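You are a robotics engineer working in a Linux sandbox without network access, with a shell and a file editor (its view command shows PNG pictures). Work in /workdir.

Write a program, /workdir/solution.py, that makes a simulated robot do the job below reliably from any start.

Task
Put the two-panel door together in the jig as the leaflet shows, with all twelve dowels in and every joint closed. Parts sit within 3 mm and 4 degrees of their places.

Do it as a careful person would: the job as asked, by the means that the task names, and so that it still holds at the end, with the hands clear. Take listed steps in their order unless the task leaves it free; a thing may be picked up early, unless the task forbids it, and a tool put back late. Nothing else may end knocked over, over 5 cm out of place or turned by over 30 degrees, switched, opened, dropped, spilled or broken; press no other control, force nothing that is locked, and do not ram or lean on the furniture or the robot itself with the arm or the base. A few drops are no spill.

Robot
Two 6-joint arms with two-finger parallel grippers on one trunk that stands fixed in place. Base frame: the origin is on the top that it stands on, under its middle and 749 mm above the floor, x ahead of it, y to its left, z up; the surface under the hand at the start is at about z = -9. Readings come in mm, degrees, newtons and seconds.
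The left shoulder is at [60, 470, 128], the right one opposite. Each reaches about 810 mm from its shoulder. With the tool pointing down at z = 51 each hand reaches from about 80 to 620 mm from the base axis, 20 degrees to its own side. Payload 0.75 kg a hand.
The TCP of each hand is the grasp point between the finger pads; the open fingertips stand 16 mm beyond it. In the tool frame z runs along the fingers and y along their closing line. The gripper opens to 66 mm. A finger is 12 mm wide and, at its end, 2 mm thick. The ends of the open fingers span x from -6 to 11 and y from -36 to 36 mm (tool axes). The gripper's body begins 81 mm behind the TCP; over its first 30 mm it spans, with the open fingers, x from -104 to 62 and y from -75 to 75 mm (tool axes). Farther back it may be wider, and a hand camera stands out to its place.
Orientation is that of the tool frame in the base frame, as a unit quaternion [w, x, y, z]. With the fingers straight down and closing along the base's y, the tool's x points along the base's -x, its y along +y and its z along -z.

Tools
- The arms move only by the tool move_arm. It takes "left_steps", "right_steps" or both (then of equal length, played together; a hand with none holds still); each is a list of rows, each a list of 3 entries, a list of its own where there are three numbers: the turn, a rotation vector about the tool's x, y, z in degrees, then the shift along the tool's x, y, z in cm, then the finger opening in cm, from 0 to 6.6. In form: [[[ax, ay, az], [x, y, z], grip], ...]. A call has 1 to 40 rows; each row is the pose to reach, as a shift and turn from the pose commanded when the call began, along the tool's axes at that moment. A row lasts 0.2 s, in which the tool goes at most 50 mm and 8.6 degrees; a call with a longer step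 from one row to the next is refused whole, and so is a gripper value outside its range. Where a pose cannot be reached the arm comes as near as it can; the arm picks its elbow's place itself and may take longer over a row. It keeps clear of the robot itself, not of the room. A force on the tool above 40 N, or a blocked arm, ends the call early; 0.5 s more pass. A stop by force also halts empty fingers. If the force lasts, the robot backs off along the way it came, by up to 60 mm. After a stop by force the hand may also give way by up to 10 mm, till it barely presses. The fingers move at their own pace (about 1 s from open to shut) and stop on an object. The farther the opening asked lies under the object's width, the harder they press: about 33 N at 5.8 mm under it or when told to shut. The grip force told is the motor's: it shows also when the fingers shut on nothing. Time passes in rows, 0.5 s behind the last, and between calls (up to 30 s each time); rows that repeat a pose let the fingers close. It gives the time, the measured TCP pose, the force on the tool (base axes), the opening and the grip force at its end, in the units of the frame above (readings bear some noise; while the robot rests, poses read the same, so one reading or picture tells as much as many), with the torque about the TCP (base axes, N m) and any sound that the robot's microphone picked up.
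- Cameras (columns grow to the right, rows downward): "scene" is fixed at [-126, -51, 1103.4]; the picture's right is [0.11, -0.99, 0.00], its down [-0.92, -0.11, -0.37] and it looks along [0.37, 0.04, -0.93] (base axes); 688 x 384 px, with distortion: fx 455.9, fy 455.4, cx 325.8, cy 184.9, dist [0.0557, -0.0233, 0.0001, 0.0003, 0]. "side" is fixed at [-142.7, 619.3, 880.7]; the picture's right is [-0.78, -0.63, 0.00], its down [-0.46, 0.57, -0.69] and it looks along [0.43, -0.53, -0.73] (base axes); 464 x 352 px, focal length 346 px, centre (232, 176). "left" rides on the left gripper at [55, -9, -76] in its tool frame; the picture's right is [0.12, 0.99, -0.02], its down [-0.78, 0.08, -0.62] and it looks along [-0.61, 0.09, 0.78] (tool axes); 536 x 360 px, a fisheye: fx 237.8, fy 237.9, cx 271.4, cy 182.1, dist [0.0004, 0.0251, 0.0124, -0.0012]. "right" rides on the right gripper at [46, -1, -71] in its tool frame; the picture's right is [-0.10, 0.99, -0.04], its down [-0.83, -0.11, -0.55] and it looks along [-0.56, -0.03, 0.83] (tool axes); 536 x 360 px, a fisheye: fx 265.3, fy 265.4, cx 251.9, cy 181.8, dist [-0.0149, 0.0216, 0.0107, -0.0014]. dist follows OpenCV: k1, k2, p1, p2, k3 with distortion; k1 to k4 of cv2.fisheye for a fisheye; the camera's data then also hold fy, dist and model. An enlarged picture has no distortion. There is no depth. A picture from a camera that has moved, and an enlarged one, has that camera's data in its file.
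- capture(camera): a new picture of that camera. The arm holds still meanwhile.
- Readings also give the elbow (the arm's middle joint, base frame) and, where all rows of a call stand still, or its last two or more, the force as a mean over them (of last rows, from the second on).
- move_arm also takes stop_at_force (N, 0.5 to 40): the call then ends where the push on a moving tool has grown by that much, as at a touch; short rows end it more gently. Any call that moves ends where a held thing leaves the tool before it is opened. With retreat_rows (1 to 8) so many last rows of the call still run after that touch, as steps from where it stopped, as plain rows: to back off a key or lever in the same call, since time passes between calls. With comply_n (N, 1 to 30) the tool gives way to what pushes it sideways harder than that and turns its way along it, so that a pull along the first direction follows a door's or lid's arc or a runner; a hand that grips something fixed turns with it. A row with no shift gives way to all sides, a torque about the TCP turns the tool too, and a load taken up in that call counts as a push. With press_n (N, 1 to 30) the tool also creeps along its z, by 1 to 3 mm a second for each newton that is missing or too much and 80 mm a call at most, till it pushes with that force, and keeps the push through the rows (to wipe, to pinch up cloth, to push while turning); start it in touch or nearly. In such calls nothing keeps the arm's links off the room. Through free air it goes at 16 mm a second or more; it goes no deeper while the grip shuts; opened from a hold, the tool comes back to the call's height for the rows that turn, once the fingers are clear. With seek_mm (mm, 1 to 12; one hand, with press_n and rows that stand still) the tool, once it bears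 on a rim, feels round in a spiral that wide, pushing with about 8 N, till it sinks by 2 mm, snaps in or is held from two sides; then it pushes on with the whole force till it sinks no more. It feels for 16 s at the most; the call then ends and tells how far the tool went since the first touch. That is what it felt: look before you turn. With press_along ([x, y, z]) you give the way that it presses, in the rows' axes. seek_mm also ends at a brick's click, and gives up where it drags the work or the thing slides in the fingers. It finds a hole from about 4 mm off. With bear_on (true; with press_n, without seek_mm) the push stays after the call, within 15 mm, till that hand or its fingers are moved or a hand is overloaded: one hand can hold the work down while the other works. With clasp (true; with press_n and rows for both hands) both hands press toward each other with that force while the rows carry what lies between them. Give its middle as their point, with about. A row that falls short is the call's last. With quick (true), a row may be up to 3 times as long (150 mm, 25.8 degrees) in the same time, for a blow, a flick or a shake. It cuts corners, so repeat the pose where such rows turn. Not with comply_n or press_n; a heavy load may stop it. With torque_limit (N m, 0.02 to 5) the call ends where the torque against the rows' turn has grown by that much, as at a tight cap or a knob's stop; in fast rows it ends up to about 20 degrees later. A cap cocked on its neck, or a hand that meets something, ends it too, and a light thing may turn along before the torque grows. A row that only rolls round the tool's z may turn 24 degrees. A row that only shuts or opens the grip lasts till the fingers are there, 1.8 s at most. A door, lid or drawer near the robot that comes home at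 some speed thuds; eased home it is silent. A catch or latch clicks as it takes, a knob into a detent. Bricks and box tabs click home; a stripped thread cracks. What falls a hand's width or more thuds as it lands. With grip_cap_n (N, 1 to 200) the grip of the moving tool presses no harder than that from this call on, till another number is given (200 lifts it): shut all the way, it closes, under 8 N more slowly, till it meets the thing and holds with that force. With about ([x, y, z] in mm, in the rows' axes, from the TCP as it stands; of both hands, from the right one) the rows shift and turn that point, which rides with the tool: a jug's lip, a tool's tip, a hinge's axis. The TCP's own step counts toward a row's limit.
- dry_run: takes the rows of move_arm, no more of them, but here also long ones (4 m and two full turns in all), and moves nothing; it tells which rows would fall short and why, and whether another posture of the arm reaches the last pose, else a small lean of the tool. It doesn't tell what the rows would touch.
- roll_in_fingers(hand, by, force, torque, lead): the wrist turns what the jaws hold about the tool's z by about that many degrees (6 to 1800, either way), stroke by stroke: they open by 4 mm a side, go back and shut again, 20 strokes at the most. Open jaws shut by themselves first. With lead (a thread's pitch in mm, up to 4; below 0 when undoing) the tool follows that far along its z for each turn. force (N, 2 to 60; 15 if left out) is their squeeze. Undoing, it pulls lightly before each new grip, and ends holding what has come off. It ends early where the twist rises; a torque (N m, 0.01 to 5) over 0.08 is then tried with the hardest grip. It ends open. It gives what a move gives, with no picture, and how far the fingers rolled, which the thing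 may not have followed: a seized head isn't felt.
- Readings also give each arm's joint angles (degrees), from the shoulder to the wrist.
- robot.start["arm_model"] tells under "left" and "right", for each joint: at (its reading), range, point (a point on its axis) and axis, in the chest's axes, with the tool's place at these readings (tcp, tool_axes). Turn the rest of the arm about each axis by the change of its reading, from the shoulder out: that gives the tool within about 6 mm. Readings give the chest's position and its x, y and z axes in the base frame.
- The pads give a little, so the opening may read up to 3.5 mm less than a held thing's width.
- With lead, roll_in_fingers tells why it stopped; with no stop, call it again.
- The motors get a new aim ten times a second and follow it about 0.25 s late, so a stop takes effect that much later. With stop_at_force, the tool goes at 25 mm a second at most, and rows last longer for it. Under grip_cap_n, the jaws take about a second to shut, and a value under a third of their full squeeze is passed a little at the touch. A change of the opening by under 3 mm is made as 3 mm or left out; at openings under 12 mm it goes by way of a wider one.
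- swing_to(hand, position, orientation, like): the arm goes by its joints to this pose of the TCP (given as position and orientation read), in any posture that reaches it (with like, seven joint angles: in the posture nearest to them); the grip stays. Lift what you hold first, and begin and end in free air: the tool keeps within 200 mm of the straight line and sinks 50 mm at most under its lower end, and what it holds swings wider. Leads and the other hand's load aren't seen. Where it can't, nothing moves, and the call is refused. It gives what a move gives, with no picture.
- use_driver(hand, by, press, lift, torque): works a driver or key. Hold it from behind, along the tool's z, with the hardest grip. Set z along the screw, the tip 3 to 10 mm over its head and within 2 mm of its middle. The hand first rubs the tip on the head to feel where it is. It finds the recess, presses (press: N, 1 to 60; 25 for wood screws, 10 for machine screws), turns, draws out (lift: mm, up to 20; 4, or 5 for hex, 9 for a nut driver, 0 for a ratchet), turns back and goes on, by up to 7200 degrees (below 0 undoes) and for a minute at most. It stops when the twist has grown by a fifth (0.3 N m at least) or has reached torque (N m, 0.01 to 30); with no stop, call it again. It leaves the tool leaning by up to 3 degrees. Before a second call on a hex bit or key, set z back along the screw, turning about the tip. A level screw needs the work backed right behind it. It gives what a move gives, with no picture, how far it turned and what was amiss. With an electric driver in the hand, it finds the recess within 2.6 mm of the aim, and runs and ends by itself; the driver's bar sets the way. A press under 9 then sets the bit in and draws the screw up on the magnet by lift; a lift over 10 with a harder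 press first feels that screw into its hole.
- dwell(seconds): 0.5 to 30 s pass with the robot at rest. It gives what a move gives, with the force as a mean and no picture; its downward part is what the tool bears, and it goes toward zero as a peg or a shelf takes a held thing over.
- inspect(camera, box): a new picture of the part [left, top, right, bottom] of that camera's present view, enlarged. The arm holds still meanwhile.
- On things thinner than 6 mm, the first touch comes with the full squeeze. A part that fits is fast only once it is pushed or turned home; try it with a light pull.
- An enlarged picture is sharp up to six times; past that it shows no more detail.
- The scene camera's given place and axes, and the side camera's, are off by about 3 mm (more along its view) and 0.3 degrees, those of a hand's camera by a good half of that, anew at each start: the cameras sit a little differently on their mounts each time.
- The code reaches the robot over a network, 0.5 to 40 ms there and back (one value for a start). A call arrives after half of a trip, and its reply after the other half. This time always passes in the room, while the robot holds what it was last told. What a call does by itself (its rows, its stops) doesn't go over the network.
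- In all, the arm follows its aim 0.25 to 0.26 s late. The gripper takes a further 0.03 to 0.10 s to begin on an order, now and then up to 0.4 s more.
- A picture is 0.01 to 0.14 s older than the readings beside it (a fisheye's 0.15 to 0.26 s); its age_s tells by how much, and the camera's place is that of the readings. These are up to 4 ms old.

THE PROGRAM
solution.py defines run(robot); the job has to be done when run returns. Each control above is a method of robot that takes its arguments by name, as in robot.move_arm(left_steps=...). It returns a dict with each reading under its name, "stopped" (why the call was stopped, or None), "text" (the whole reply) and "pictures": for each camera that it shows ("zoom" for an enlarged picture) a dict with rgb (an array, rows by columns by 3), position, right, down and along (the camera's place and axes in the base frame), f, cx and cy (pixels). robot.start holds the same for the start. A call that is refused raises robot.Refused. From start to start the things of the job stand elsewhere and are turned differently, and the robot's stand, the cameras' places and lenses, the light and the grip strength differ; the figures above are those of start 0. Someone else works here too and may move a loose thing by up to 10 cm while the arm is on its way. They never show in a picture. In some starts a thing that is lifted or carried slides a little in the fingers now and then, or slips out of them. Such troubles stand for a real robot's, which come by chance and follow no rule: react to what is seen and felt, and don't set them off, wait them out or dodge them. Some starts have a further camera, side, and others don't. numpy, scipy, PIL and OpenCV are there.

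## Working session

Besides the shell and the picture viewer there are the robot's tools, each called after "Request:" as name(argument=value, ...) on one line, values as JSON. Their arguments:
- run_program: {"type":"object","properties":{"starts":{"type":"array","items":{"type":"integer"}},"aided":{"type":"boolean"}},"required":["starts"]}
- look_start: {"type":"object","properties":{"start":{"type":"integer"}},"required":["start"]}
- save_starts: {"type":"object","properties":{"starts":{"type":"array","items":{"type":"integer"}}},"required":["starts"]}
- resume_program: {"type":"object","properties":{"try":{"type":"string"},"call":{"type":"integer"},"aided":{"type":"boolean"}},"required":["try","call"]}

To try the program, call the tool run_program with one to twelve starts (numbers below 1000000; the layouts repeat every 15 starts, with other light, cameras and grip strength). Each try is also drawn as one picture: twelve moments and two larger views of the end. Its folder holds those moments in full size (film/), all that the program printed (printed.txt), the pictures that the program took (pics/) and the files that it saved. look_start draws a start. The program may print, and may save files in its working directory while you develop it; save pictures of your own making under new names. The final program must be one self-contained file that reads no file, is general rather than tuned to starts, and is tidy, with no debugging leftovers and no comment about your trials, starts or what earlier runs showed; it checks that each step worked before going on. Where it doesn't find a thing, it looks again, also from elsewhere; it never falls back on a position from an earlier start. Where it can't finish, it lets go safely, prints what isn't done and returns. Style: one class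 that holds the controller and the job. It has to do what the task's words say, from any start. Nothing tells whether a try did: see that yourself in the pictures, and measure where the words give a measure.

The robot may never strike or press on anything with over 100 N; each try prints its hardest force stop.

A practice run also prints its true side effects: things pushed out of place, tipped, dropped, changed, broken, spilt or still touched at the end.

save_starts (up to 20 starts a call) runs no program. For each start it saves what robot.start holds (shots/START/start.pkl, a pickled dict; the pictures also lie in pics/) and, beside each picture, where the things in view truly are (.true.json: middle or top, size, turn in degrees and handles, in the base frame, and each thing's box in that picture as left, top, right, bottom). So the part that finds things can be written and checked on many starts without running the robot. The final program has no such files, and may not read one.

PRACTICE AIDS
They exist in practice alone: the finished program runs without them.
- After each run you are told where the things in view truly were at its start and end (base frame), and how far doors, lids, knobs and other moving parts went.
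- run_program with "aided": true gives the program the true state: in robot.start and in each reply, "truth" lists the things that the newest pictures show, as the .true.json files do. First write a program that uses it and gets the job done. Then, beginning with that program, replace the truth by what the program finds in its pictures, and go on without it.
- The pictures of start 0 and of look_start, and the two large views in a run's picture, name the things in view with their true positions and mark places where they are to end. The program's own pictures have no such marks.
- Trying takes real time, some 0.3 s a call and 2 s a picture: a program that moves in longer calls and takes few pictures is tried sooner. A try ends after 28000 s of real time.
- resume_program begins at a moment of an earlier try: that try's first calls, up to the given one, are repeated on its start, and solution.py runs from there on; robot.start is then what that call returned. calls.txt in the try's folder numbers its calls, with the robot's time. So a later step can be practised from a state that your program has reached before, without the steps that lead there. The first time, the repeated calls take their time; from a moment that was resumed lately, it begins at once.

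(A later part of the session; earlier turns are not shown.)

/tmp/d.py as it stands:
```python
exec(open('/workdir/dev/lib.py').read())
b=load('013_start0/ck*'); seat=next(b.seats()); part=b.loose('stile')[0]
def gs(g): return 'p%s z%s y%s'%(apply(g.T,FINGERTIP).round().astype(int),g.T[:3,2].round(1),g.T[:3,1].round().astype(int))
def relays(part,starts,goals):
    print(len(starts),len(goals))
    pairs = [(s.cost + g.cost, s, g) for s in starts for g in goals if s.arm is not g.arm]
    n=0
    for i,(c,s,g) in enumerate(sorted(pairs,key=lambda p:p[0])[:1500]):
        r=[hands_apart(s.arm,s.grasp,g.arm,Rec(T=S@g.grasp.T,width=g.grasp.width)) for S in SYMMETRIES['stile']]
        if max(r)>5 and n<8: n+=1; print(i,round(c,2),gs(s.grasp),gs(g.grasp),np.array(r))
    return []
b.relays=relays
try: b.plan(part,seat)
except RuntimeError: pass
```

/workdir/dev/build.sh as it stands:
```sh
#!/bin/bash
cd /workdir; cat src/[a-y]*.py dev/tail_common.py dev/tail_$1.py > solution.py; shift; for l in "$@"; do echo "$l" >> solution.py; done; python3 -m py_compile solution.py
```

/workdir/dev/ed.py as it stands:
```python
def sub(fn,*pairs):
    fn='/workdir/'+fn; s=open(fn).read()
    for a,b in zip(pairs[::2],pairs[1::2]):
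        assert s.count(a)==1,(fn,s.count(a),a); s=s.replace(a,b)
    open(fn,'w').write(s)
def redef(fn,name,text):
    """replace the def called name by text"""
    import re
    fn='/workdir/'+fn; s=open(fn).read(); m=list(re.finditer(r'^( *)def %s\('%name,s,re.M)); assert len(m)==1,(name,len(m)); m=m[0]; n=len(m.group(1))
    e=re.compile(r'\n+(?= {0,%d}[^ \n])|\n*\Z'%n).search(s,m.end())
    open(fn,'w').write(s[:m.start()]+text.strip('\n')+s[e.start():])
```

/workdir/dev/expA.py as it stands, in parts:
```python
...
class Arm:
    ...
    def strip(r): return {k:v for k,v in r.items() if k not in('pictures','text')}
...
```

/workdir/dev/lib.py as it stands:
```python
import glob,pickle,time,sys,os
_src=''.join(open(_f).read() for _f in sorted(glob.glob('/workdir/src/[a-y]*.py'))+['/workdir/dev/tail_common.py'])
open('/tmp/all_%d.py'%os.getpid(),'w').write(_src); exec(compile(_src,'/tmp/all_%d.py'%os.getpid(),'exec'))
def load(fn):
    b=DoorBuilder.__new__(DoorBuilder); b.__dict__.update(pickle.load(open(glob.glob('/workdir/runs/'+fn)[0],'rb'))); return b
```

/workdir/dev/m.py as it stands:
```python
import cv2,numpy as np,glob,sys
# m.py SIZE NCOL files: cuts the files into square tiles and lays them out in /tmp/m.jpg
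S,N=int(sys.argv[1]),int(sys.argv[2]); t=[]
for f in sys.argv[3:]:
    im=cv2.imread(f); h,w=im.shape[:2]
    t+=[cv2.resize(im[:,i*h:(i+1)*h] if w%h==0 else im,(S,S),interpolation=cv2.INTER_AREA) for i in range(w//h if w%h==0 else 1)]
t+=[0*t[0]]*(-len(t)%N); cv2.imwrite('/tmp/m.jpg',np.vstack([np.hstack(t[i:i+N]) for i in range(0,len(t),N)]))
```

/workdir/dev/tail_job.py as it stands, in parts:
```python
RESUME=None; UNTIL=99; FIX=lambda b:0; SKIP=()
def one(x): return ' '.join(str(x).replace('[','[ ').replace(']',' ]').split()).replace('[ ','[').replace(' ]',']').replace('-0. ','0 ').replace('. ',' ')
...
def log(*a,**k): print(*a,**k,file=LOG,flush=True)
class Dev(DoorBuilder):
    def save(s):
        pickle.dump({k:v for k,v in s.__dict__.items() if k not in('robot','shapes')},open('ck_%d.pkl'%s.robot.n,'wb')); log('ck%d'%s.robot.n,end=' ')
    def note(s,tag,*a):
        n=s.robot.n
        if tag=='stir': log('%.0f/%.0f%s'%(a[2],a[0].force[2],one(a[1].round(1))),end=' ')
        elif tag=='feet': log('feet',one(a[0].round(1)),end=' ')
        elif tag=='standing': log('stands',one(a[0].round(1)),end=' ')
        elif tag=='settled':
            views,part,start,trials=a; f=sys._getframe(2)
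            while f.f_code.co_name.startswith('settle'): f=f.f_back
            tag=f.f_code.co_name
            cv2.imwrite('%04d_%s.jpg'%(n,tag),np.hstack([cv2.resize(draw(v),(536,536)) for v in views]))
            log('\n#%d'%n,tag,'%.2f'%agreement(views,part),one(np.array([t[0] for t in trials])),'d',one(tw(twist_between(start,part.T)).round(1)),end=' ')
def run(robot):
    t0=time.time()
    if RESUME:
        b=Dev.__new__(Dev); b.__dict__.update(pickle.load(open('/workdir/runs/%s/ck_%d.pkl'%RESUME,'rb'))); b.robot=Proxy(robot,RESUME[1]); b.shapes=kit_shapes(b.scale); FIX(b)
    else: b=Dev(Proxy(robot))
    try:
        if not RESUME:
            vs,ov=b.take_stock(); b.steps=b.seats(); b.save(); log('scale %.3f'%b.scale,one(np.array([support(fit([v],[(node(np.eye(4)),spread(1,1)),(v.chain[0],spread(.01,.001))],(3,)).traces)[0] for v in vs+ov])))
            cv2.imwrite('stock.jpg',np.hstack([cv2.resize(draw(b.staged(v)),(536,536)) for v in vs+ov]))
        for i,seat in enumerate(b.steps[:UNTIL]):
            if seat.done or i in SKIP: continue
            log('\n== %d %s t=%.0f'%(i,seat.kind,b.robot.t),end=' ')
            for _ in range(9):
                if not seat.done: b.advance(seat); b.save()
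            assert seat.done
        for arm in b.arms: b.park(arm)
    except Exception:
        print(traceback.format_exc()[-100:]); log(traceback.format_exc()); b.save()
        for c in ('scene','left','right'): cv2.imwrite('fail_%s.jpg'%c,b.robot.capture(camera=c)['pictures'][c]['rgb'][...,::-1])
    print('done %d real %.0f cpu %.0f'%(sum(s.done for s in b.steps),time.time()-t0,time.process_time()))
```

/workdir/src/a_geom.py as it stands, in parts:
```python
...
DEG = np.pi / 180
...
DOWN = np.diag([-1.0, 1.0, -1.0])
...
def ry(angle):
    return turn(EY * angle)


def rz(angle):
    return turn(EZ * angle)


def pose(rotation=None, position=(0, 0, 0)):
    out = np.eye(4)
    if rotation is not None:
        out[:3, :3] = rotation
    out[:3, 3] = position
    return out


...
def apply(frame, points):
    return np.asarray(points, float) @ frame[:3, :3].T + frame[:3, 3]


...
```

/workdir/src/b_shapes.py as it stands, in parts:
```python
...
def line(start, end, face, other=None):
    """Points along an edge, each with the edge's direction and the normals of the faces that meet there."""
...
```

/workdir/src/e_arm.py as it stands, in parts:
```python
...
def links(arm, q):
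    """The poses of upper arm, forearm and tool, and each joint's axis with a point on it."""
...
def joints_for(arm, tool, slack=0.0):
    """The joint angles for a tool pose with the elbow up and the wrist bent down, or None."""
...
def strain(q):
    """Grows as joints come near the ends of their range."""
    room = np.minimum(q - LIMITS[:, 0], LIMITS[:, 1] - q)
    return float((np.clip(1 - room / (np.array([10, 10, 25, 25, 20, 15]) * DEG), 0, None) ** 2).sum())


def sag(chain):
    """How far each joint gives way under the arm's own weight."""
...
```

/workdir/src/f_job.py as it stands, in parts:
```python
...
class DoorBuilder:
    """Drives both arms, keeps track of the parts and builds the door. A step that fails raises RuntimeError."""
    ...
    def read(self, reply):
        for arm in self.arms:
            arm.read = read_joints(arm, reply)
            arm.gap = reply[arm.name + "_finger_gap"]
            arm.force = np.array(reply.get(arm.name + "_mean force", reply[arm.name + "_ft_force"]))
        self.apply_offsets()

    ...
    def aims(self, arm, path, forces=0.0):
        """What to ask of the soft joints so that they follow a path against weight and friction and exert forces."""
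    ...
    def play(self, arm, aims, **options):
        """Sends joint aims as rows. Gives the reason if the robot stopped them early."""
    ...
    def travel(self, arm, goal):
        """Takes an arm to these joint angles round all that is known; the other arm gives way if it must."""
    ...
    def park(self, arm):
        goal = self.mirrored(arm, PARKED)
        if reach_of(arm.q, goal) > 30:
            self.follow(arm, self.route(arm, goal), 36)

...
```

```bash
cd /workdir && for a in "4 2" "5 3" "2 3"; do set -- $a; awk -v a=$2 '/^== /{n=$2} n==a' runs/034_start$1/log.txt | grep ' put ' | cut -c1-330; echo; done; python3 dev/m.py 300 6 runs/034_start4/0223_*.jpg runs/034_start4/0236_*.jpg runs/034_start4/0255_*.jpg runs/034_start4/0269_*.jpg runs/034_start2/0224_*.jpg runs/034_start2/0260_*.jpg runs/034_start5/0209_*.jpg runs/034_start5/0252_*.jpg
```

```text
#223 put 0.97 [0.96 0.94] d [-1 -0.1 -0.7 0.3 1.9 -0.] feet [15.5 15.4] 0/7[1.7 2.4 0.1] 0/1[1.7 1.9 0.2] 
#236 put 0.96 [0.96 0.92] d [0.1 0.2 0.3 0.4 0.3 0.1] feet [4.2 4.2] 0/2[0.6 2 -0.1] 0/1[1.2 2 0.1] 
#255 put 0.98 [0.97 0.93] d [0 -0.1 -0.1 0.2 -0.1 -0.1] feet [3.3 3.3] 0/4[1.3 2.6 0.3] 0/1[1.1 1.1 0.] 
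#269 put 0.91 [0.89 0.85] d [0 -0.3 -0.3 -0.3 -0.3 -0.1] feet [3.6 3.6] 0/1[0.8 1.4 0.2] 0/1[0.7 2.3 0.4] 
#280 put 0.94 [0.94 0.9] d [-0.3 0.5 0.1 0.3 0.5 -0.1] feet [4.2 4.1] 0/3[0.6 0.5 -1.1] 1/2[0.5 0.7 -1.3] 3/3[0 0.2 -1.8] 6/5[-0.7 -0.6 -3.5] 2/2[-0.3 -0.6 11.3] 2/3[-0.5 0.1 9.6] 2/4[-0.3 0.1 8.9] 4/5[-0.6 -0.7 7.7] 6/8[-0.4 -1.7 5.3] 6/8[-0.2 -1.9 3.4] 6/9[0 -1.5 1.3] 6/8[0 -1.4 0.1] ck302 

#195 put 0.96 [0.59 0.92] d [-1.1 1.2 2.5 2.5 4.9 0.2] feet [16.3 15.8] 0/1[0.7 1.9 2.] 0/-0[1.4 0.4 1.3] 
#209 put 0.96 [0.94 0.9] d [0.3 -0.3 -0.3 0.9 0.8 0.2] feet [1.8 1.7] 0/0[1.2 1.4 2.7] 0/-1[0.2 1.9 3.7] 
#231 put 0.96 [0.98 0.94] d [-0.1 -0.1 -0.1 0 -0.8 0.1] feet [3.4 3.5] 0/2[-0.5 1.2 -0.2] 0/-2[0.5 0.2 0.8] 
#252 put 0.89 [0.85 0.76] d [0.4 0.3 -0.2 -0.2 0.6 0.] feet [3.8 3.7] 0/0[-0.4 -0.1 0.3] 0/-1[0.6 1.4 0.9] 
#268 put 0.92 [0.9 0.86] d [-0.1 -0.5 0.1 -0.2 -0.5 0.1] feet [2.9 3.] 0/-1[1 0.7 -1.8] 1/1[0.3 -0.2 -2.6] 3/2[1.1 -0.2 -3.3] 2/0[1.2 0.9 12.3] 4/3[0.6 0.9 11.6] 6/4[0.5 0.5 10.3] 10/7[0 -0.4 8.2] 10/6[0 -0.2 6.] 10/6[-0.1 -0.5 3.8] 10/6[0.1 -0.8 1.4] 10/5[0.1 -0.7 -0.2] ck287 

#204 put 0.97 [0.95 0.91] d [-0.2 0.5 -0.7 0.1 0.7 -0.1] feet [16.2 16.2] 0/2[0.2 1.3 -2.2] 1/2[0.2 0.3 -2.5] 3/1[-0.9 -0.4 -2.4] 6/6[-0.8 -0.6 -2.5] 0/0[0.5 0.1 -2.2] 1/1[0.6 -0.4 -2.7] 3/-0[-0.1 -0.5 -2.7] 6/7[-0.4 -0.9 -2.8] 
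#224 put 0.90 [0.86 0.88] d [0.3 -0.7 2.1 -1.2 -2.1 -0.1] feet [5.3 5.5] 0/4[1.6 0.7 -0.3] 0/3[1.4 1.2 -0.5] 1/0[0.9 -0.1 -0.5] 3/6[1.4 -0.2 -0.8] 6/6[0.8 -0.2 -2.2] 
#241 put 0.83 [0.73 0.77] d [-0.3 0.3 1.2 -0.1 -0.4 -0.1] feet [5.5 5.5] 0/-1[1.1 0.3 -0.3] 1/4[1.2 1.3 -0.4] 3/4[1 0.5 -0.5] 6/5[0.4 -0.5 -0.6] 0/4[1 0.4 -0.6] 1/1[0.9 0.2 -0.6] 3/3[1.4 0.4 -0.7] 6/6[0.9 0 -1.] 
#260 put 0.84 [0.84 0.8] d [-0.2 -0.4 0.5 0 -0.6 0.2] feet [2.2 2.3] 0/3[0.9 0.5 -1.2] 1/-1[0.6 -0.5 1.6] 0/2[1.5 0.9 -1.4] 1/3[1.3 0.3 -1.6] 3/-0[0.5 -0.7 -1.8] 6/1[0.3 -1 -1.8] 
#275 put 0.86 [0.68 0.78] d [0.7 0.1 0.8 -2.1 -2.4 -0.2] feet [10 10.2] 0/1[1.3 1.2 -0.7] 1/6[1.1 0.5 -0.5] 3/6[0.3 -0.4 -0.7] 6/6[0.5 -0.4 -0.8] 0/5[0.5 0.1 -1.1] 1/2[0.7 0.1 -1.4] 3/6[0.6 -0.4 -1.4] 6/6[0.3 -0.7 -1.5] 
#305 put 0.79 [0.79 0.76] d [0.2 -0.2 -0.1 -2.4 -3.9 0.2] feet [2.5 2.8] Traceback (most recent call last):
```

View /tmp/m.jpg

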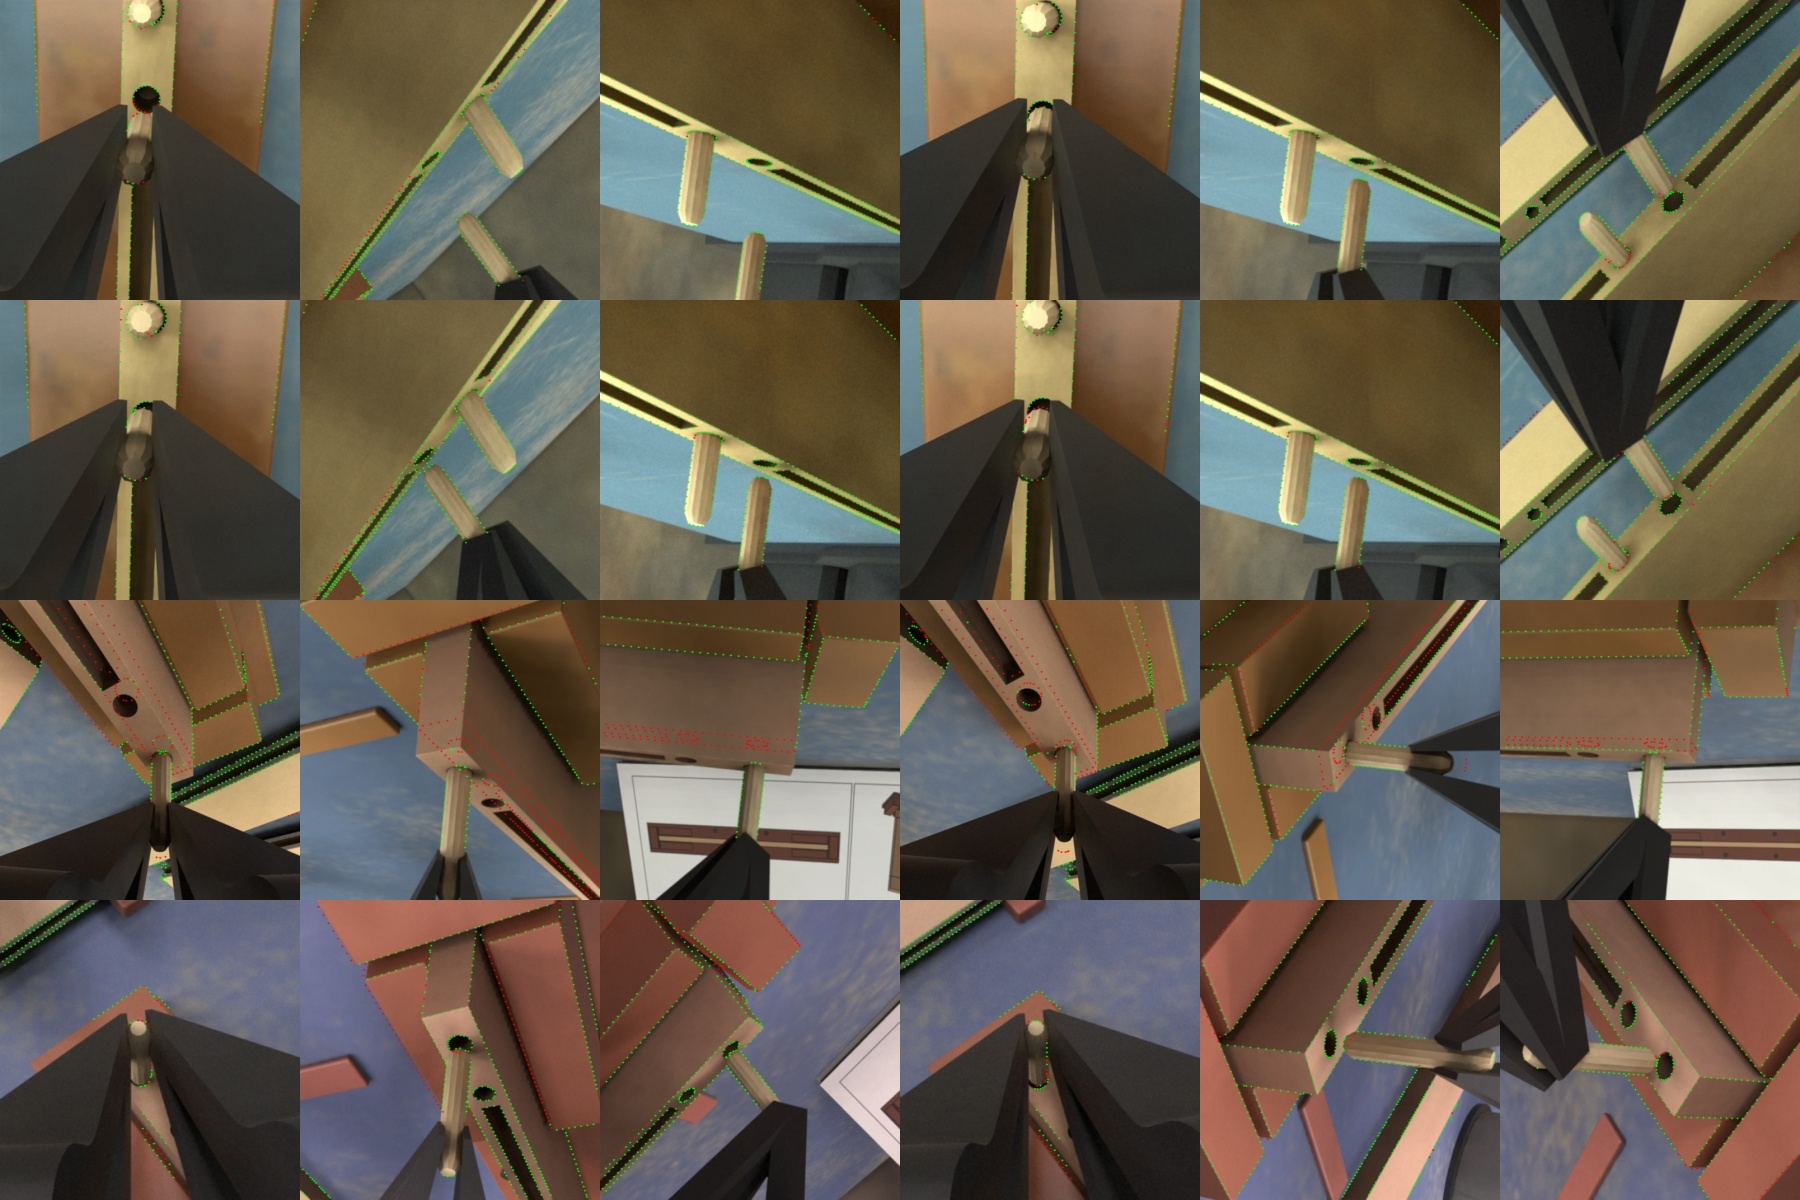

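```bash
cd /workdir
python3 - <<'E'
import sys; sys.path.insert(0,'/workdir/dev')
from ed import *
sub('dev/tail_job.py',"class Dev(DoorBuilder):\n","RAW=open('raw.pkl','wb')\nclass Dev(DoorBuilder):\n    def play(s,arm,aims,**o):\n        a0,r0=arm.aim,arm.read; out=DoorBuilder.play(s,arm,aims,**o)\n        pickle.dump(dict(n=s.robot.n,arm=arm.name,by=[sys._getframe(i).f_code.co_name for i in (1,2)],a0=a0,r0=r0,aims=np.array(aims),r=arm.read,off=arm.offsets,f=arm.force,held=arm.held and (arm.held.kind,arm.held.T),gap=arm.gap,stop=out),RAW); RAW.flush(); return out\n")
E
cat > /tmp/x.py <<'E'
def AFTER(b):
    rng=np.random.default_rng(0)
    for arm in b.arms:
        for x,z in ((180,110),(0,110),(-150,110),(0,250)):
            p=apply(b.jig.T,(x*arm.side*np.sign(b.jig.T[1,0]),0,z)); d=p-arm.shoulder
            for tilt in (0,15,30,45):
                T=pose(rz(np.arctan2(d[1],d[0]))@ry(-tilt*DEG)@DOWN,p); q=joints_for(arm,T)
                if q is not None and strain(q)<0.5: break
            b.travel(arm,q)
            for k in range(22):
                g=q+rng.normal(size=6)*0.2*DEG
                b.play(arm,b.aims(arm,[g]))
                if k%7==6: b.play(arm,[arm.aim]*3)
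        b.park(arm)
E
python3 - <<'E'
import sys; sys.path.insert(0,'/workdir/dev')
from ed import *
sub('dev/tail_job.py',"FIX=lambda b:0;","FIX=AFTER=lambda b:0;","        for arm in b.arms: b.park(arm)\n","        AFTER(b)\n        for arm in b.arms: b.park(arm)\n")
E
dev/build.sh job UNTIL=0 "$(cat /tmp/x.py)"
```

```text
(no output)
```

Request:
run_program(starts=[7,8,9,10,11,12,13,14], aided=true)

```text
start 7: the program ran to its end; ended at 337 s after 257 calls; force stops 0; side effects: none; picture: runs/036_start7/film.png
truly, at the start (base frame, mm): door stile middle [423.0, -42.0, 7.0], turned -78.0 degrees; door stile middle [233.0, 10.0, 8.0], turned -89.0 degrees; single-grooved rail middle [324.0, 247.0, 13.0], turned -87.0 degrees; twin-grooved rail middle [325.0, 312.0, 13.0], turned -93.0 degrees; single-grooved rail middle [331.0, 396.0, 13.0], turned -103.0 degrees; door panel middle [352.0, -393.0, 93.0], turned -94.0 degrees; door panel middle [412.0, -396.0, 93.0], turned -94.0 degrees; fluted dowel middle [221.0, -313.0, 20.0], turned -94.0 degrees; fluted dowel middle [219.0, -342.0, 20.0], turned -94.0 degrees; fluted dowel middle [216.0, -398.0, 20.0], turned -94.0 degrees; fluted dowel middle [214.0, -426.0, 20.0], turned -94.0 degrees; fluted dowel middle [212.0, -454.0, 20.0], turned -94.0 degrees; fluted dowel middle [253.0, -316.0, 20.0], turned -94.0 degrees; fluted dowel middle [244.0, -456.0, 20.0], turned -94.0 degrees; door leaflet middle [683.0, 291.0, 123.0], turned -95.0 degrees
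truly, at the end (base frame, mm): door stile middle [423.0, -42.0, 7.0], turned -78.0 degrees; door stile middle [233.0, 10.0, 8.0], turned -89.0 degrees; single-grooved rail middle [324.0, 247.0, 13.0], turned -87.0 degrees; twin-grooved rail middle [325.0, 312.0, 13.0], turned -93.0 degrees; single-grooved rail middle [331.0, 396.0, 13.0], turned -103.0 degrees; door panel middle [352.0, -393.0, 93.0], turned -94.0 degrees; door panel middle [412.0, -396.0, 93.0], turned -94.0 degrees; fluted dowel middle [221.0, -313.0, 20.0], turned -94.0 degrees; fluted dowel middle [219.0, -342.0, 20.0], turned -94.0 degrees; fluted dowel middle [218.0, -370.0, 20.0], turned -94.0 degrees; fluted dowel middle [216.0, -398.0, 20.0], turned -94.0 degrees; fluted dowel middle [214.0, -426.0, 20.0], turned -94.0 degrees; fluted dowel middle [212.0, -454.0, 20.0], turned -94.0 degrees; fluted dowel middle [253.0, -316.0, 20.0], turned -94.0 degrees; fluted dowel middle [251.0, -344.0, 20.0], turned -94.0 degrees; fluted dowel middle [249.0, -372.0, 20.0], turned -94.0 degrees
done 0 real 247 cpu 20

start 8: the program ran to its end; ended at 349 s after 259 calls; force stops 0; side effects: none; picture: runs/036_start8/film.png
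truly, at the start (base frame, mm): door stile middle [401.0, 5.0, 3.0], turned -93.0 degrees; door stile middle [203.0, -45.0, 3.0], turned -88.0 degrees; single-grooved rail middle [298.0, 332.0, 8.0], turned 82.0 degrees; twin-grooved rail middle [299.0, 244.0, 8.0], turned 89.0 degrees; single-grooved rail middle [309.0, 395.0, 8.0], turned -94.0 degrees; door panel middle [383.0, -370.0, 91.0], turned -89.0 degrees; door panel middle [445.0, -369.0, 91.0], turned -89.0 degrees; fluted dowel middle [247.0, -300.0, 16.0], turned -89.0 degrees; fluted dowel middle [249.0, -444.0, 16.0], turned -89.0 degrees; fluted dowel middle [280.0, -299.0, 16.0], turned -89.0 degrees; fluted dowel middle [280.0, -328.0, 16.0], turned -89.0 degrees; door leaflet middle [674.0, 159.0, 119.0], turned -91.0 degrees
truly, at the end (base frame, mm): door stile middle [401.0, 5.0, 3.0], turned -93.0 degrees; door stile middle [203.0, -45.0, 3.0], turned -88.0 degrees; single-grooved rail middle [298.0, 332.0, 8.0], turned 82.0 degrees; twin-grooved rail middle [299.0, 244.0, 8.0], turned 89.0 degrees; single-grooved rail middle [309.0, 395.0, 8.0], turned -94.0 degrees; door panel middle [383.0, -370.0, 91.0], turned -89.0 degrees; door panel middle [445.0, -369.0, 91.0], turned -89.0 degrees; fluted dowel middle [247.0, -300.0, 16.0], turned -89.0 degrees; fluted dowel middle [247.0, -329.0, 16.0], turned -89.0 degrees; fluted dowel middle [248.0, -358.0, 16.0], turned -89.0 degrees; fluted dowel middle [248.0, -387.0, 16.0], turned -89.0 degrees; fluted dowel middle [248.0, -415.0, 16.0], turned -89.0 degrees; fluted dowel middle [249.0, -444.0, 16.0], turned -89.0 degrees; fluted dowel middle [280.0, -299.0, 16.0], turned -89.0 degrees; fluted dowel middle [280.0, -328.0, 16.0], turned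 -89.0 degrees; fluted dowel middle [280.0, -357.0, 16.0], turned -89.0 degrees
done 0 real 252 cpu 20

start 9: the program ran to its end; ended at 309 s after 255 calls; force stops 0; side effects: none; picture: runs/036_start9/film.png
truly, at the start (base frame, mm): door stile middle [398.0, 37.0, 4.0], turned -76.0 degrees; door stile middle [178.0, 33.0, 3.0], turned -82.0 degrees; single-grooved rail middle [300.0, 277.0, 9.0], turned -68.0 degrees; twin-grooved rail middle [267.0, 341.0, 9.0], turned -72.0 degrees; single-grooved rail middle [272.0, 425.0, 9.0], turned -89.0 degrees; door panel middle [423.0, -334.0, 89.0], turned -83.0 degrees; door panel middle [488.0, -326.0, 89.0], turned -83.0 degrees; fluted dowel middle [280.0, -281.0, 17.0], turned -83.0 degrees; fluted dowel middle [283.0, -309.0, 17.0], turned -83.0 degrees; fluted dowel middle [287.0, -336.0, 17.0], turned -83.0 degrees; fluted dowel middle [290.0, -364.0, 17.0], turned -83.0 degrees; fluted dowel middle [293.0, -392.0, 17.0], turned -83.0 degrees; fluted dowel middle [297.0, -420.0, 17.0], turned -83.0 degrees; fluted dowel middle [311.0, -277.0, 17.0], turned -83.0 degrees; fluted dowel middle [315.0, -305.0, 17.0], turned -83.0 degrees; fluted dowel middle [318.0, -333.0, 17.0], turned -83.0 degrees
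truly, at the end (base frame, mm): door stile middle [398.0, 37.0, 4.0], turned -76.0 degrees; door stile middle [178.0, 33.0, 3.0], turned -82.0 degrees; single-grooved rail middle [300.0, 277.0, 9.0], turned -68.0 degrees; twin-grooved rail middle [267.0, 341.0, 9.0], turned -72.0 degrees; single-grooved rail middle [272.0, 425.0, 9.0], turned -89.0 degrees; door panel middle [423.0, -334.0, 89.0], turned -83.0 degrees; door panel middle [488.0, -326.0, 89.0], turned -83.0 degrees; fluted dowel middle [280.0, -281.0, 17.0], turned -83.0 degrees; fluted dowel middle [283.0, -309.0, 17.0], turned -83.0 degrees; fluted dowel middle [287.0, -336.0, 17.0], turned -83.0 degrees; fluted dowel middle [290.0, -364.0, 17.0], turned -83.0 degrees; fluted dowel middle [293.0, -392.0, 17.0], turned -83.0 degrees; fluted dowel middle [297.0, -420.0, 17.0], turned -83.0 degrees; fluted dowel middle [311.0, -277.0, 17.0], turned -83.0 degrees; fluted dowel middle [315.0, -305.0, 17.0], turned -83.0 degrees; fluted dowel middle [318.0, -333.0, 17.0], turned -83.0 degrees
done 0 real 229 cpu 19

start 10: the program ran to its end; ended at 338 s after 257 calls; force stops 0; side effects: none; picture: runs/036_start10/film.png
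truly, at the start (base frame, mm): door stile middle [365.0, 50.0, 5.0], turned -82.0 degrees; door stile middle [155.0, 22.0, 4.0], turned -82.0 degrees; single-grooved rail middle [267.0, 327.0, 10.0], turned -84.0 degrees; twin-grooved rail middle [253.0, 473.0, 10.0], turned -77.0 degrees; single-grooved rail middle [252.0, 407.0, 10.0], turned -84.0 degrees; door panel middle [378.0, -286.0, 89.0], turned -85.0 degrees; door panel middle [442.0, -280.0, 89.0], turned -85.0 degrees; fluted dowel middle [236.0, -229.0, 17.0], turned -85.0 degrees; fluted dowel middle [238.0, -257.0, 17.0], turned -85.0 degrees; fluted dowel middle [241.0, -284.0, 17.0], turned -85.0 degrees; fluted dowel middle [244.0, -312.0, 17.0], turned -85.0 degrees; fluted dowel middle [246.0, -340.0, 17.0], turned -85.0 degrees; fluted dowel middle [249.0, -367.0, 17.0], turned -85.0 degrees; fluted dowel middle [267.0, -226.0, 17.0], turned -85.0 degrees; fluted dowel middle [270.0, -254.0, 17.0], turned -85.0 degrees; fluted dowel middle [272.0, -281.0, 17.0], turned -85.0 degrees
truly, at the end (base frame, mm): door stile middle [365.0, 50.0, 5.0], turned -82.0 degrees; door stile middle [155.0, 22.0, 4.0], turned -82.0 degrees; single-grooved rail middle [267.0, 327.0, 10.0], turned -84.0 degrees; twin-grooved rail middle [253.0, 473.0, 10.0], turned -77.0 degrees; single-grooved rail middle [252.0, 407.0, 10.0], turned -84.0 degrees; door panel middle [378.0, -286.0, 89.0], turned -85.0 degrees; door panel middle [442.0, -280.0, 89.0], turned -85.0 degrees; fluted dowel middle [236.0, -229.0, 17.0], turned -85.0 degrees; fluted dowel middle [238.0, -257.0, 17.0], turned -85.0 degrees; fluted dowel middle [241.0, -284.0, 17.0], turned -85.0 degrees; fluted dowel middle [244.0, -312.0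, 17.0], turned -85.0 degrees; fluted dowel middle [246.0, -340.0, 17.0], turned -85.0 degrees; fluted dowel middle [249.0, -367.0, 17.0], turned -85.0 degrees; fluted dowel middle [267.0, -226.0, 17.0], turned -85.0 degrees; fluted dowel middle [270.0, -254.0, 17.0], turned -85.0 degrees; fluted dowel middle [272.0, -281.0, 17.0], turned -85.0 degrees
done 0 real 251 cpu 19

start 11: the program ran to its end; ended at 338 s after 257 calls; force stops 0; side effects: none; picture: runs/036_start11/film.png
truly, at the start (base frame, mm): door stile middle [363.0, -48.0, 3.0], turned -95.0 degrees; door stile middle [215.0, 43.0, 3.0], turned -89.0 degrees; single-grooved rail middle [299.0, 281.0, 8.0], turned -95.0 degrees; twin-grooved rail middle [293.0, 354.0, 8.0], turned -92.0 degrees; single-grooved rail middle [283.0, 414.0, 8.0], turned -91.0 degrees; door panel middle [336.0, -352.0, 92.0], turned -92.0 degrees; door panel middle [400.0, -354.0, 92.0], turned -92.0 degrees; fluted dowel middle [203.0, -274.0, 16.0], turned -92.0 degrees; fluted dowel middle [202.0, -304.0, 16.0], turned -92.0 degrees; fluted dowel middle [202.0, -333.0, 16.0], turned -92.0 degrees; fluted dowel middle [201.0, -363.0, 16.0], turned -92.0 degrees; fluted dowel middle [200.0, -393.0, 16.0], turned -92.0 degrees; fluted dowel middle [199.0, -422.0, 16.0], turned -92.0 degrees; fluted dowel middle [237.0, -275.0, 16.0], turned -92.0 degrees; fluted dowel middle [236.0, -305.0, 16.0], turned -92.0 degrees; fluted dowel middle [233.0, -394.0, 16.0], turned -92.0 degrees
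truly, at the end (base frame, mm): door stile middle [363.0, -48.0, 3.0], turned -95.0 degrees; door stile middle [215.0, 43.0, 3.0], turned -89.0 degrees; single-grooved rail middle [299.0, 281.0, 8.0], turned -95.0 degrees; twin-grooved rail middle [293.0, 354.0, 8.0], turned -92.0 degrees; single-grooved rail middle [283.0, 414.0, 8.0], turned -91.0 degrees; door panel middle [336.0, -352.0, 92.0], turned -92.0 degrees; door panel middle [400.0, -354.0, 92.0], turned -92.0 degrees; fluted dowel middle [203.0, -274.0, 16.0], turned -92.0 degrees; fluted dowel middle [202.0, -304.0, 16.0], turned -92.0 degrees; fluted dowel middle [202.0, -333.0, 16.0], turned -92.0 degrees; fluted dowel middle [201.0, -363.0, 16.0], turned -92.0 degrees; fluted dowel middle [237.0, -275.0, 16.0], turned -92.0 degrees; fluted dowel middle [236.0, -305.0, 16.0], turned -92.0 degrees; fluted dowel middle [235.0, -334.0, 16.0], turned -92.0 degrees; fluted dowel middle [234.0, -364.0, 16.0], turned -92.0 degrees; fluted dowel middle [233.0, -394.0, 16.0], turned -92.0 degrees
done 0 real 253 cpu 20

start 12: the program ran to its end; ended at 324 s after 257 calls; force stops 0; side effects: none; picture: runs/036_start12/film.png
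truly, at the start (base frame, mm): door stile middle [411.0, 48.0, -1.0], turned -86.0 degrees; door stile middle [211.0, -21.0, -1.0], turned -88.0 degrees; single-grooved rail middle [296.0, 305.0, 4.0], turned -88.0 degrees; twin-grooved rail middle [263.0, 449.0, 4.0], turned 93.0 degrees; single-grooved rail middle [254.0, 377.0, 4.0], turned 95.0 degrees; door panel middle [419.0, -314.0, 88.0], turned -83.0 degrees; door panel middle [482.0, -307.0, 88.0], turned -83.0 degrees; fluted dowel middle [276.0, -258.0, 12.0], turned -83.0 degrees; fluted dowel middle [280.0, -287.0, 12.0], turned -83.0 degrees; fluted dowel middle [283.0, -316.0, 12.0], turned -83.0 degrees; fluted dowel middle [287.0, -345.0, 12.0], turned -83.0 degrees; fluted dowel middle [290.0, -374.0, 12.0], turned -83.0 degrees; fluted dowel middle [294.0, -403.0, 12.0], turned -83.0 degrees; fluted dowel middle [309.0, -254.0, 12.0], turned -83.0 degrees; fluted dowel middle [313.0, -283.0, 12.0], turned -83.0 degrees; fluted dowel middle [316.0, -312.0, 12.0], turned -83.0 degrees
truly, at the end (base frame, mm): door stile middle [411.0, 48.0, -1.0], turned -86.0 degrees; door stile middle [211.0, -21.0, -1.0], turned -88.0 degrees; single-grooved rail middle [296.0, 305.0, 4.0], turned -88.0 degrees; twin-grooved rail middle [263.0, 449.0, 4.0], turned 93.0 degrees; single-grooved rail middle [254.0, 377.0, 4.0], turned 95.0 degrees; door panel middle [419.0, -314.0, 88.0], turned -83.0 degrees; door panel middle [482.0, -307.0, 88.0], turned -83.0 degrees; fluted dowel middle [276.0, -258.0, 12.0], turned -83.0 degrees; fluted dowel middle [280.0, -287.0, 12.0], turned -83.0 degrees; fluted dowel middle [283.0, -316.0, 12.0], turned -83.0 degrees; fluted dowel middle [287.0, -345.0, 12.0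], turned -83.0 degrees; fluted dowel middle [290.0, -374.0, 12.0], turned -83.0 degrees; fluted dowel middle [294.0, -403.0, 12.0], turned -83.0 degrees; fluted dowel middle [309.0, -254.0, 12.0], turned -83.0 degrees; fluted dowel middle [313.0, -283.0, 12.0], turned -83.0 degrees; fluted dowel middle [316.0, -312.0, 12.0], turned -83.0 degrees
done 0 real 246 cpu 19

start 13: the program ran to its end; ended at 333 s after 257 calls; force stops 0; side effects: none; picture: runs/036_start13/film.png
truly, at the start (base frame, mm): door stile middle [396.0, -54.0, 8.0], turned -89.0 degrees; door stile middle [225.0, 3.0, 8.0], turned -91.0 degrees; single-grooved rail middle [338.0, 351.0, 13.0], turned -98.0 degrees; twin-grooved rail middle [317.0, 272.0, 13.0], turned -97.0 degrees; single-grooved rail middle [348.0, 423.0, 13.0], turned -107.0 degrees; door panel middle [345.0, -354.0, 98.0], turned -94.0 degrees; door panel middle [408.0, -359.0, 98.0], turned -94.0 degrees; fluted dowel middle [216.0, -271.0, 21.0], turned -94.0 degrees; fluted dowel middle [213.0, -300.0, 21.0], turned -94.0 degrees; fluted dowel middle [211.0, -330.0, 21.0], turned -94.0 degrees; fluted dowel middle [209.0, -359.0, 21.0], turned -94.0 degrees; fluted dowel middle [207.0, -389.0, 21.0], turned -94.0 degrees; fluted dowel middle [205.0, -418.0, 21.0], turned -94.0 degrees; fluted dowel middle [249.0, -273.0, 21.0], turned -94.0 degrees; fluted dowel middle [247.0, -303.0, 21.0], turned -94.0 degrees; fluted dowel middle [245.0, -332.0, 21.0], turned -94.0 degrees
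truly, at the end (base frame, mm): door stile middle [396.0, -54.0, 8.0], turned -89.0 degrees; door stile middle [225.0, 3.0, 8.0], turned -91.0 degrees; single-grooved rail middle [338.0, 351.0, 13.0], turned -98.0 degrees; twin-grooved rail middle [317.0, 272.0, 13.0], turned -97.0 degrees; single-grooved rail middle [348.0, 423.0, 13.0], turned -107.0 degrees; door panel middle [345.0, -354.0, 98.0], turned -94.0 degrees; door panel middle [408.0, -359.0, 98.0], turned -94.0 degrees; fluted dowel middle [216.0, -271.0, 21.0], turned -94.0 degrees; fluted dowel middle [213.0, -300.0, 21.0], turned -94.0 degrees; fluted dowel middle [211.0, -330.0, 21.0], turned -94.0 degrees; fluted dowel middle [209.0, -359.0, 21.0], turned -94.0 degrees; fluted dowel middle [207.0, -389.0, 21.0], turned -94.0 degrees; fluted dowel middle [205.0, -418.0, 21.0], turned -94.0 degrees; fluted dowel middle [249.0, -273.0, 21.0], turned -94.0 degrees; fluted dowel middle [247.0, -303.0, 21.0], turned -94.0 degrees; fluted dowel middle [245.0, -332.0, 21.0], turned -94.0 degrees
done 0 real 242 cpu 19

start 14: the program ran to its end; ended at 337 s after 256 calls; force stops 0; side effects: none; picture: runs/036_start14/film.png
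truly, at the start (base frame, mm): door stile middle [389.0, -57.0, 9.0], turned -84.0 degrees; door stile middle [182.0, -5.0, 8.0], turned -93.0 degrees; single-grooved rail middle [326.0, 314.0, 14.0], turned -96.0 degrees; twin-grooved rail middle [329.0, 392.0, 14.0], turned -88.0 degrees; single-grooved rail middle [327.0, 243.0, 14.0], turned -103.0 degrees; door panel middle [351.0, -389.0, 99.0], turned -93.0 degrees; door panel middle [415.0, -392.0, 99.0], turned -93.0 degrees; fluted dowel middle [219.0, -309.0, 22.0], turned -93.0 degrees; fluted dowel middle [218.0, -339.0, 22.0], turned -93.0 degrees; fluted dowel middle [216.0, -368.0, 22.0], turned -93.0 degrees; fluted dowel middle [215.0, -398.0, 22.0], turned -93.0 degrees; fluted dowel middle [214.0, -428.0, 22.0], turned -93.0 degrees; fluted dowel middle [212.0, -458.0, 22.0], turned -93.0 degrees; fluted dowel middle [253.0, -310.0, 22.0], turned -93.0 degrees; fluted dowel middle [252.0, -340.0, 22.0], turned -93.0 degrees; fluted dowel middle [250.0, -370.0, 22.0], turned -93.0 degrees
truly, at the end (base frame, mm): door stile middle [389.0, -57.0, 9.0], turned -84.0 degrees; door stile middle [182.0, -5.0, 8.0], turned -93.0 degrees; single-grooved rail middle [326.0, 314.0, 14.0], turned -96.0 degrees; twin-grooved rail middle [329.0, 392.0, 14.0], turned -88.0 degrees; single-grooved rail middle [327.0, 243.0, 14.0], turned -103.0 degrees; door panel middle [351.0, -389.0, 99.0], turned -93.0 degrees; door panel middle [415.0, -392.0, 99.0], turned -93.0 degrees; fluted dowel middle [219.0, -309.0, 22.0], turned -93.0 degrees; fluted dowel middle [218.0, -339.0, 22.0], turned -93.0 degrees; fluted dowel middle [216.0, -368.0, 22.0], turned -93.0 degrees; fluted dowel middle [215.0, -398.0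, 22.0], turned -93.0 degrees; fluted dowel middle [214.0, -428.0, 22.0], turned -93.0 degrees; fluted dowel middle [212.0, -458.0, 22.0], turned -93.0 degrees; fluted dowel middle [253.0, -310.0, 22.0], turned -93.0 degrees; fluted dowel middle [252.0, -340.0, 22.0], turned -93.0 degrees; fluted dowel middle [250.0, -370.0, 22.0], turned -93.0 degrees
done 0 real 242 cpu 20
```

```bash
cd /workdir && cat > dev/raw.py <<'E'
def raws(d):
    f=open('/workdir/runs/%s/raw.pkl'%d,'rb'); out=[]
    while 1:
        try: out.append(Rec(**pickle.load(f)))
        except EOFError: return out
def scat(sets,W=430,H=330,nc=3):
    t=[]
    for title,series in sets:
        im=np.full((H,W,3),255,np.uint8); A=np.concatenate([np.c_[x,y] for x,y in series]); lo,hi=np.percentile(A,0.2,axis=0),np.percentile(A,99.8,axis=0); lo,hi=lo-.05*(hi-lo),hi+.05*(hi-lo)
        P=lambda x,y:(int((x-lo[0])/(hi[0]-lo[0])*W),int(H-(y-lo[1])/(hi[1]-lo[1])*H))
        cv2.line(im,P(lo[0],0),P(hi[0],0),(190,)*3); cv2.line(im,P(0,lo[1]),P(0,hi[1]),(190,)*3)
        for k,(x,y) in enumerate(series):
            c=[(0,0,220),(220,0,0),(0,150,0),(0,160,220),(180,0,180),(160,160,0),(0,0,0),(120,120,120)][k%8]
            for a,b_ in zip(x,y): cv2.circle(im,P(a,b_),1,c,-1)
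        cv2.putText(im,'%s x %.2f..%.2f y %.2f..%.2f'%(title,lo[0],hi[0],lo[1],hi[1]),(3,13),0,.42,(0,0,0)); cv2.rectangle(im,(0,0),(W-1,H-1),(0,0,0)); t.append(im)
    t+=[0*t[0]]*(-len(t)%nc); cv2.imwrite('/tmp/m.png',np.vstack([np.hstack(t[i:i+nc]) for i in range(0,len(t),nc)]))
E
cat > /tmp/t.py <<'E'
exec(open('/workdir/dev/lib.py').read()); exec(open('/workdir/dev/raw.py').read())
D={}
for s in range(7,15):
    b=load('036_start%d/ck*'%s); rows=[]
    print(open('/workdir/runs/036_start%d/log.txt'%s).read().strip())
    for r in raws('036_start%d'%s):
        arm=getattr(b,r.arm)
        if r.by[0]=='AFTER': g=sag(links(arm,r.r+arm.offsets)); rows.append(np.array([r.r-r.r0,r.aims[-1]+g-r.r,g,r.aims[-1]-r.a0])/DEG)
    D[s]=np.array(rows)
scat([('j%d move vs lead'%j,[(D[s][:,0,j].clip(-.5,.5),D[s][:,1,j]) for s in D]) for j in range(6)]+[('j%d sag vs lead'%j,[(D[s][:,2,j],D[s][:,1,j]) for s in D]) for j in (1,2,4)])
E
python3 /tmp/t.py
```

```text
ck46 scale 0.939 [0.93 0.77 0.86 0.93 0.87 0.93 0.95 0.91 0.88 0.88 0.89 0.7 0.93 0.92 0.94 0.74 0.98 0.91 0.83 0.92]
ck46 scale 0.966 [0.91 0.92 0.95 0.94 0.92 0.97 0.94 0.84 0.92 0.96 0.92 0.87 0.94 0.95 0.98 0.89 0.94 0.94 0.85 0.97]
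ck44 scale 0.934 [0.92 0.92 0.92 0.88 0.94 0.92 0.94 0.95 0.93 0.97 0.89 0.9 0.95 0.97 0.98 0.83 0.86 0.92 0.92 0.89]
ck45 scale 0.926 [0.89 0.97 0.94 0.9 0.9 0.97 0.95 0.93 0.92 0.89 0.92 0.89 0.9 0.89 0.98 0.91 0.99 0.92 0.87 0.96]
ck45 scale 0.988 [0.94 0.93 0.93 0.9 0.99 0.9 0.93 0.76 0.87 0.86 0.96 0.95 0.94 0.96 0.96 0.96 0.72 0.88 0.88 0.9]
ck46 scale 0.979 [0.87 0.89 0.94 0.66 0.91 0.93 0.91 0.91 0.9 0.92 0.89 0.9 0.95 0.9 0.94 0.89 0.98 0.86 0.85 0.94]
ck45 scale 0.987 [0.94 0.93 0.95 0.92 0.93 0.96 0.92 0.96 0.91 0.93 0.92 0.92 0.92 0.99 1 0.94 0.99 0.94 0.97 0.92]
ck44 scale 0.995 [0.91 0.9 0.88 0.93 0.88 0.92 0.94 0.92 0.95 0.97 0.85 0.93 0.94 0.88 0.98 0.93 0.95 0.94 0.91 0.89]
```

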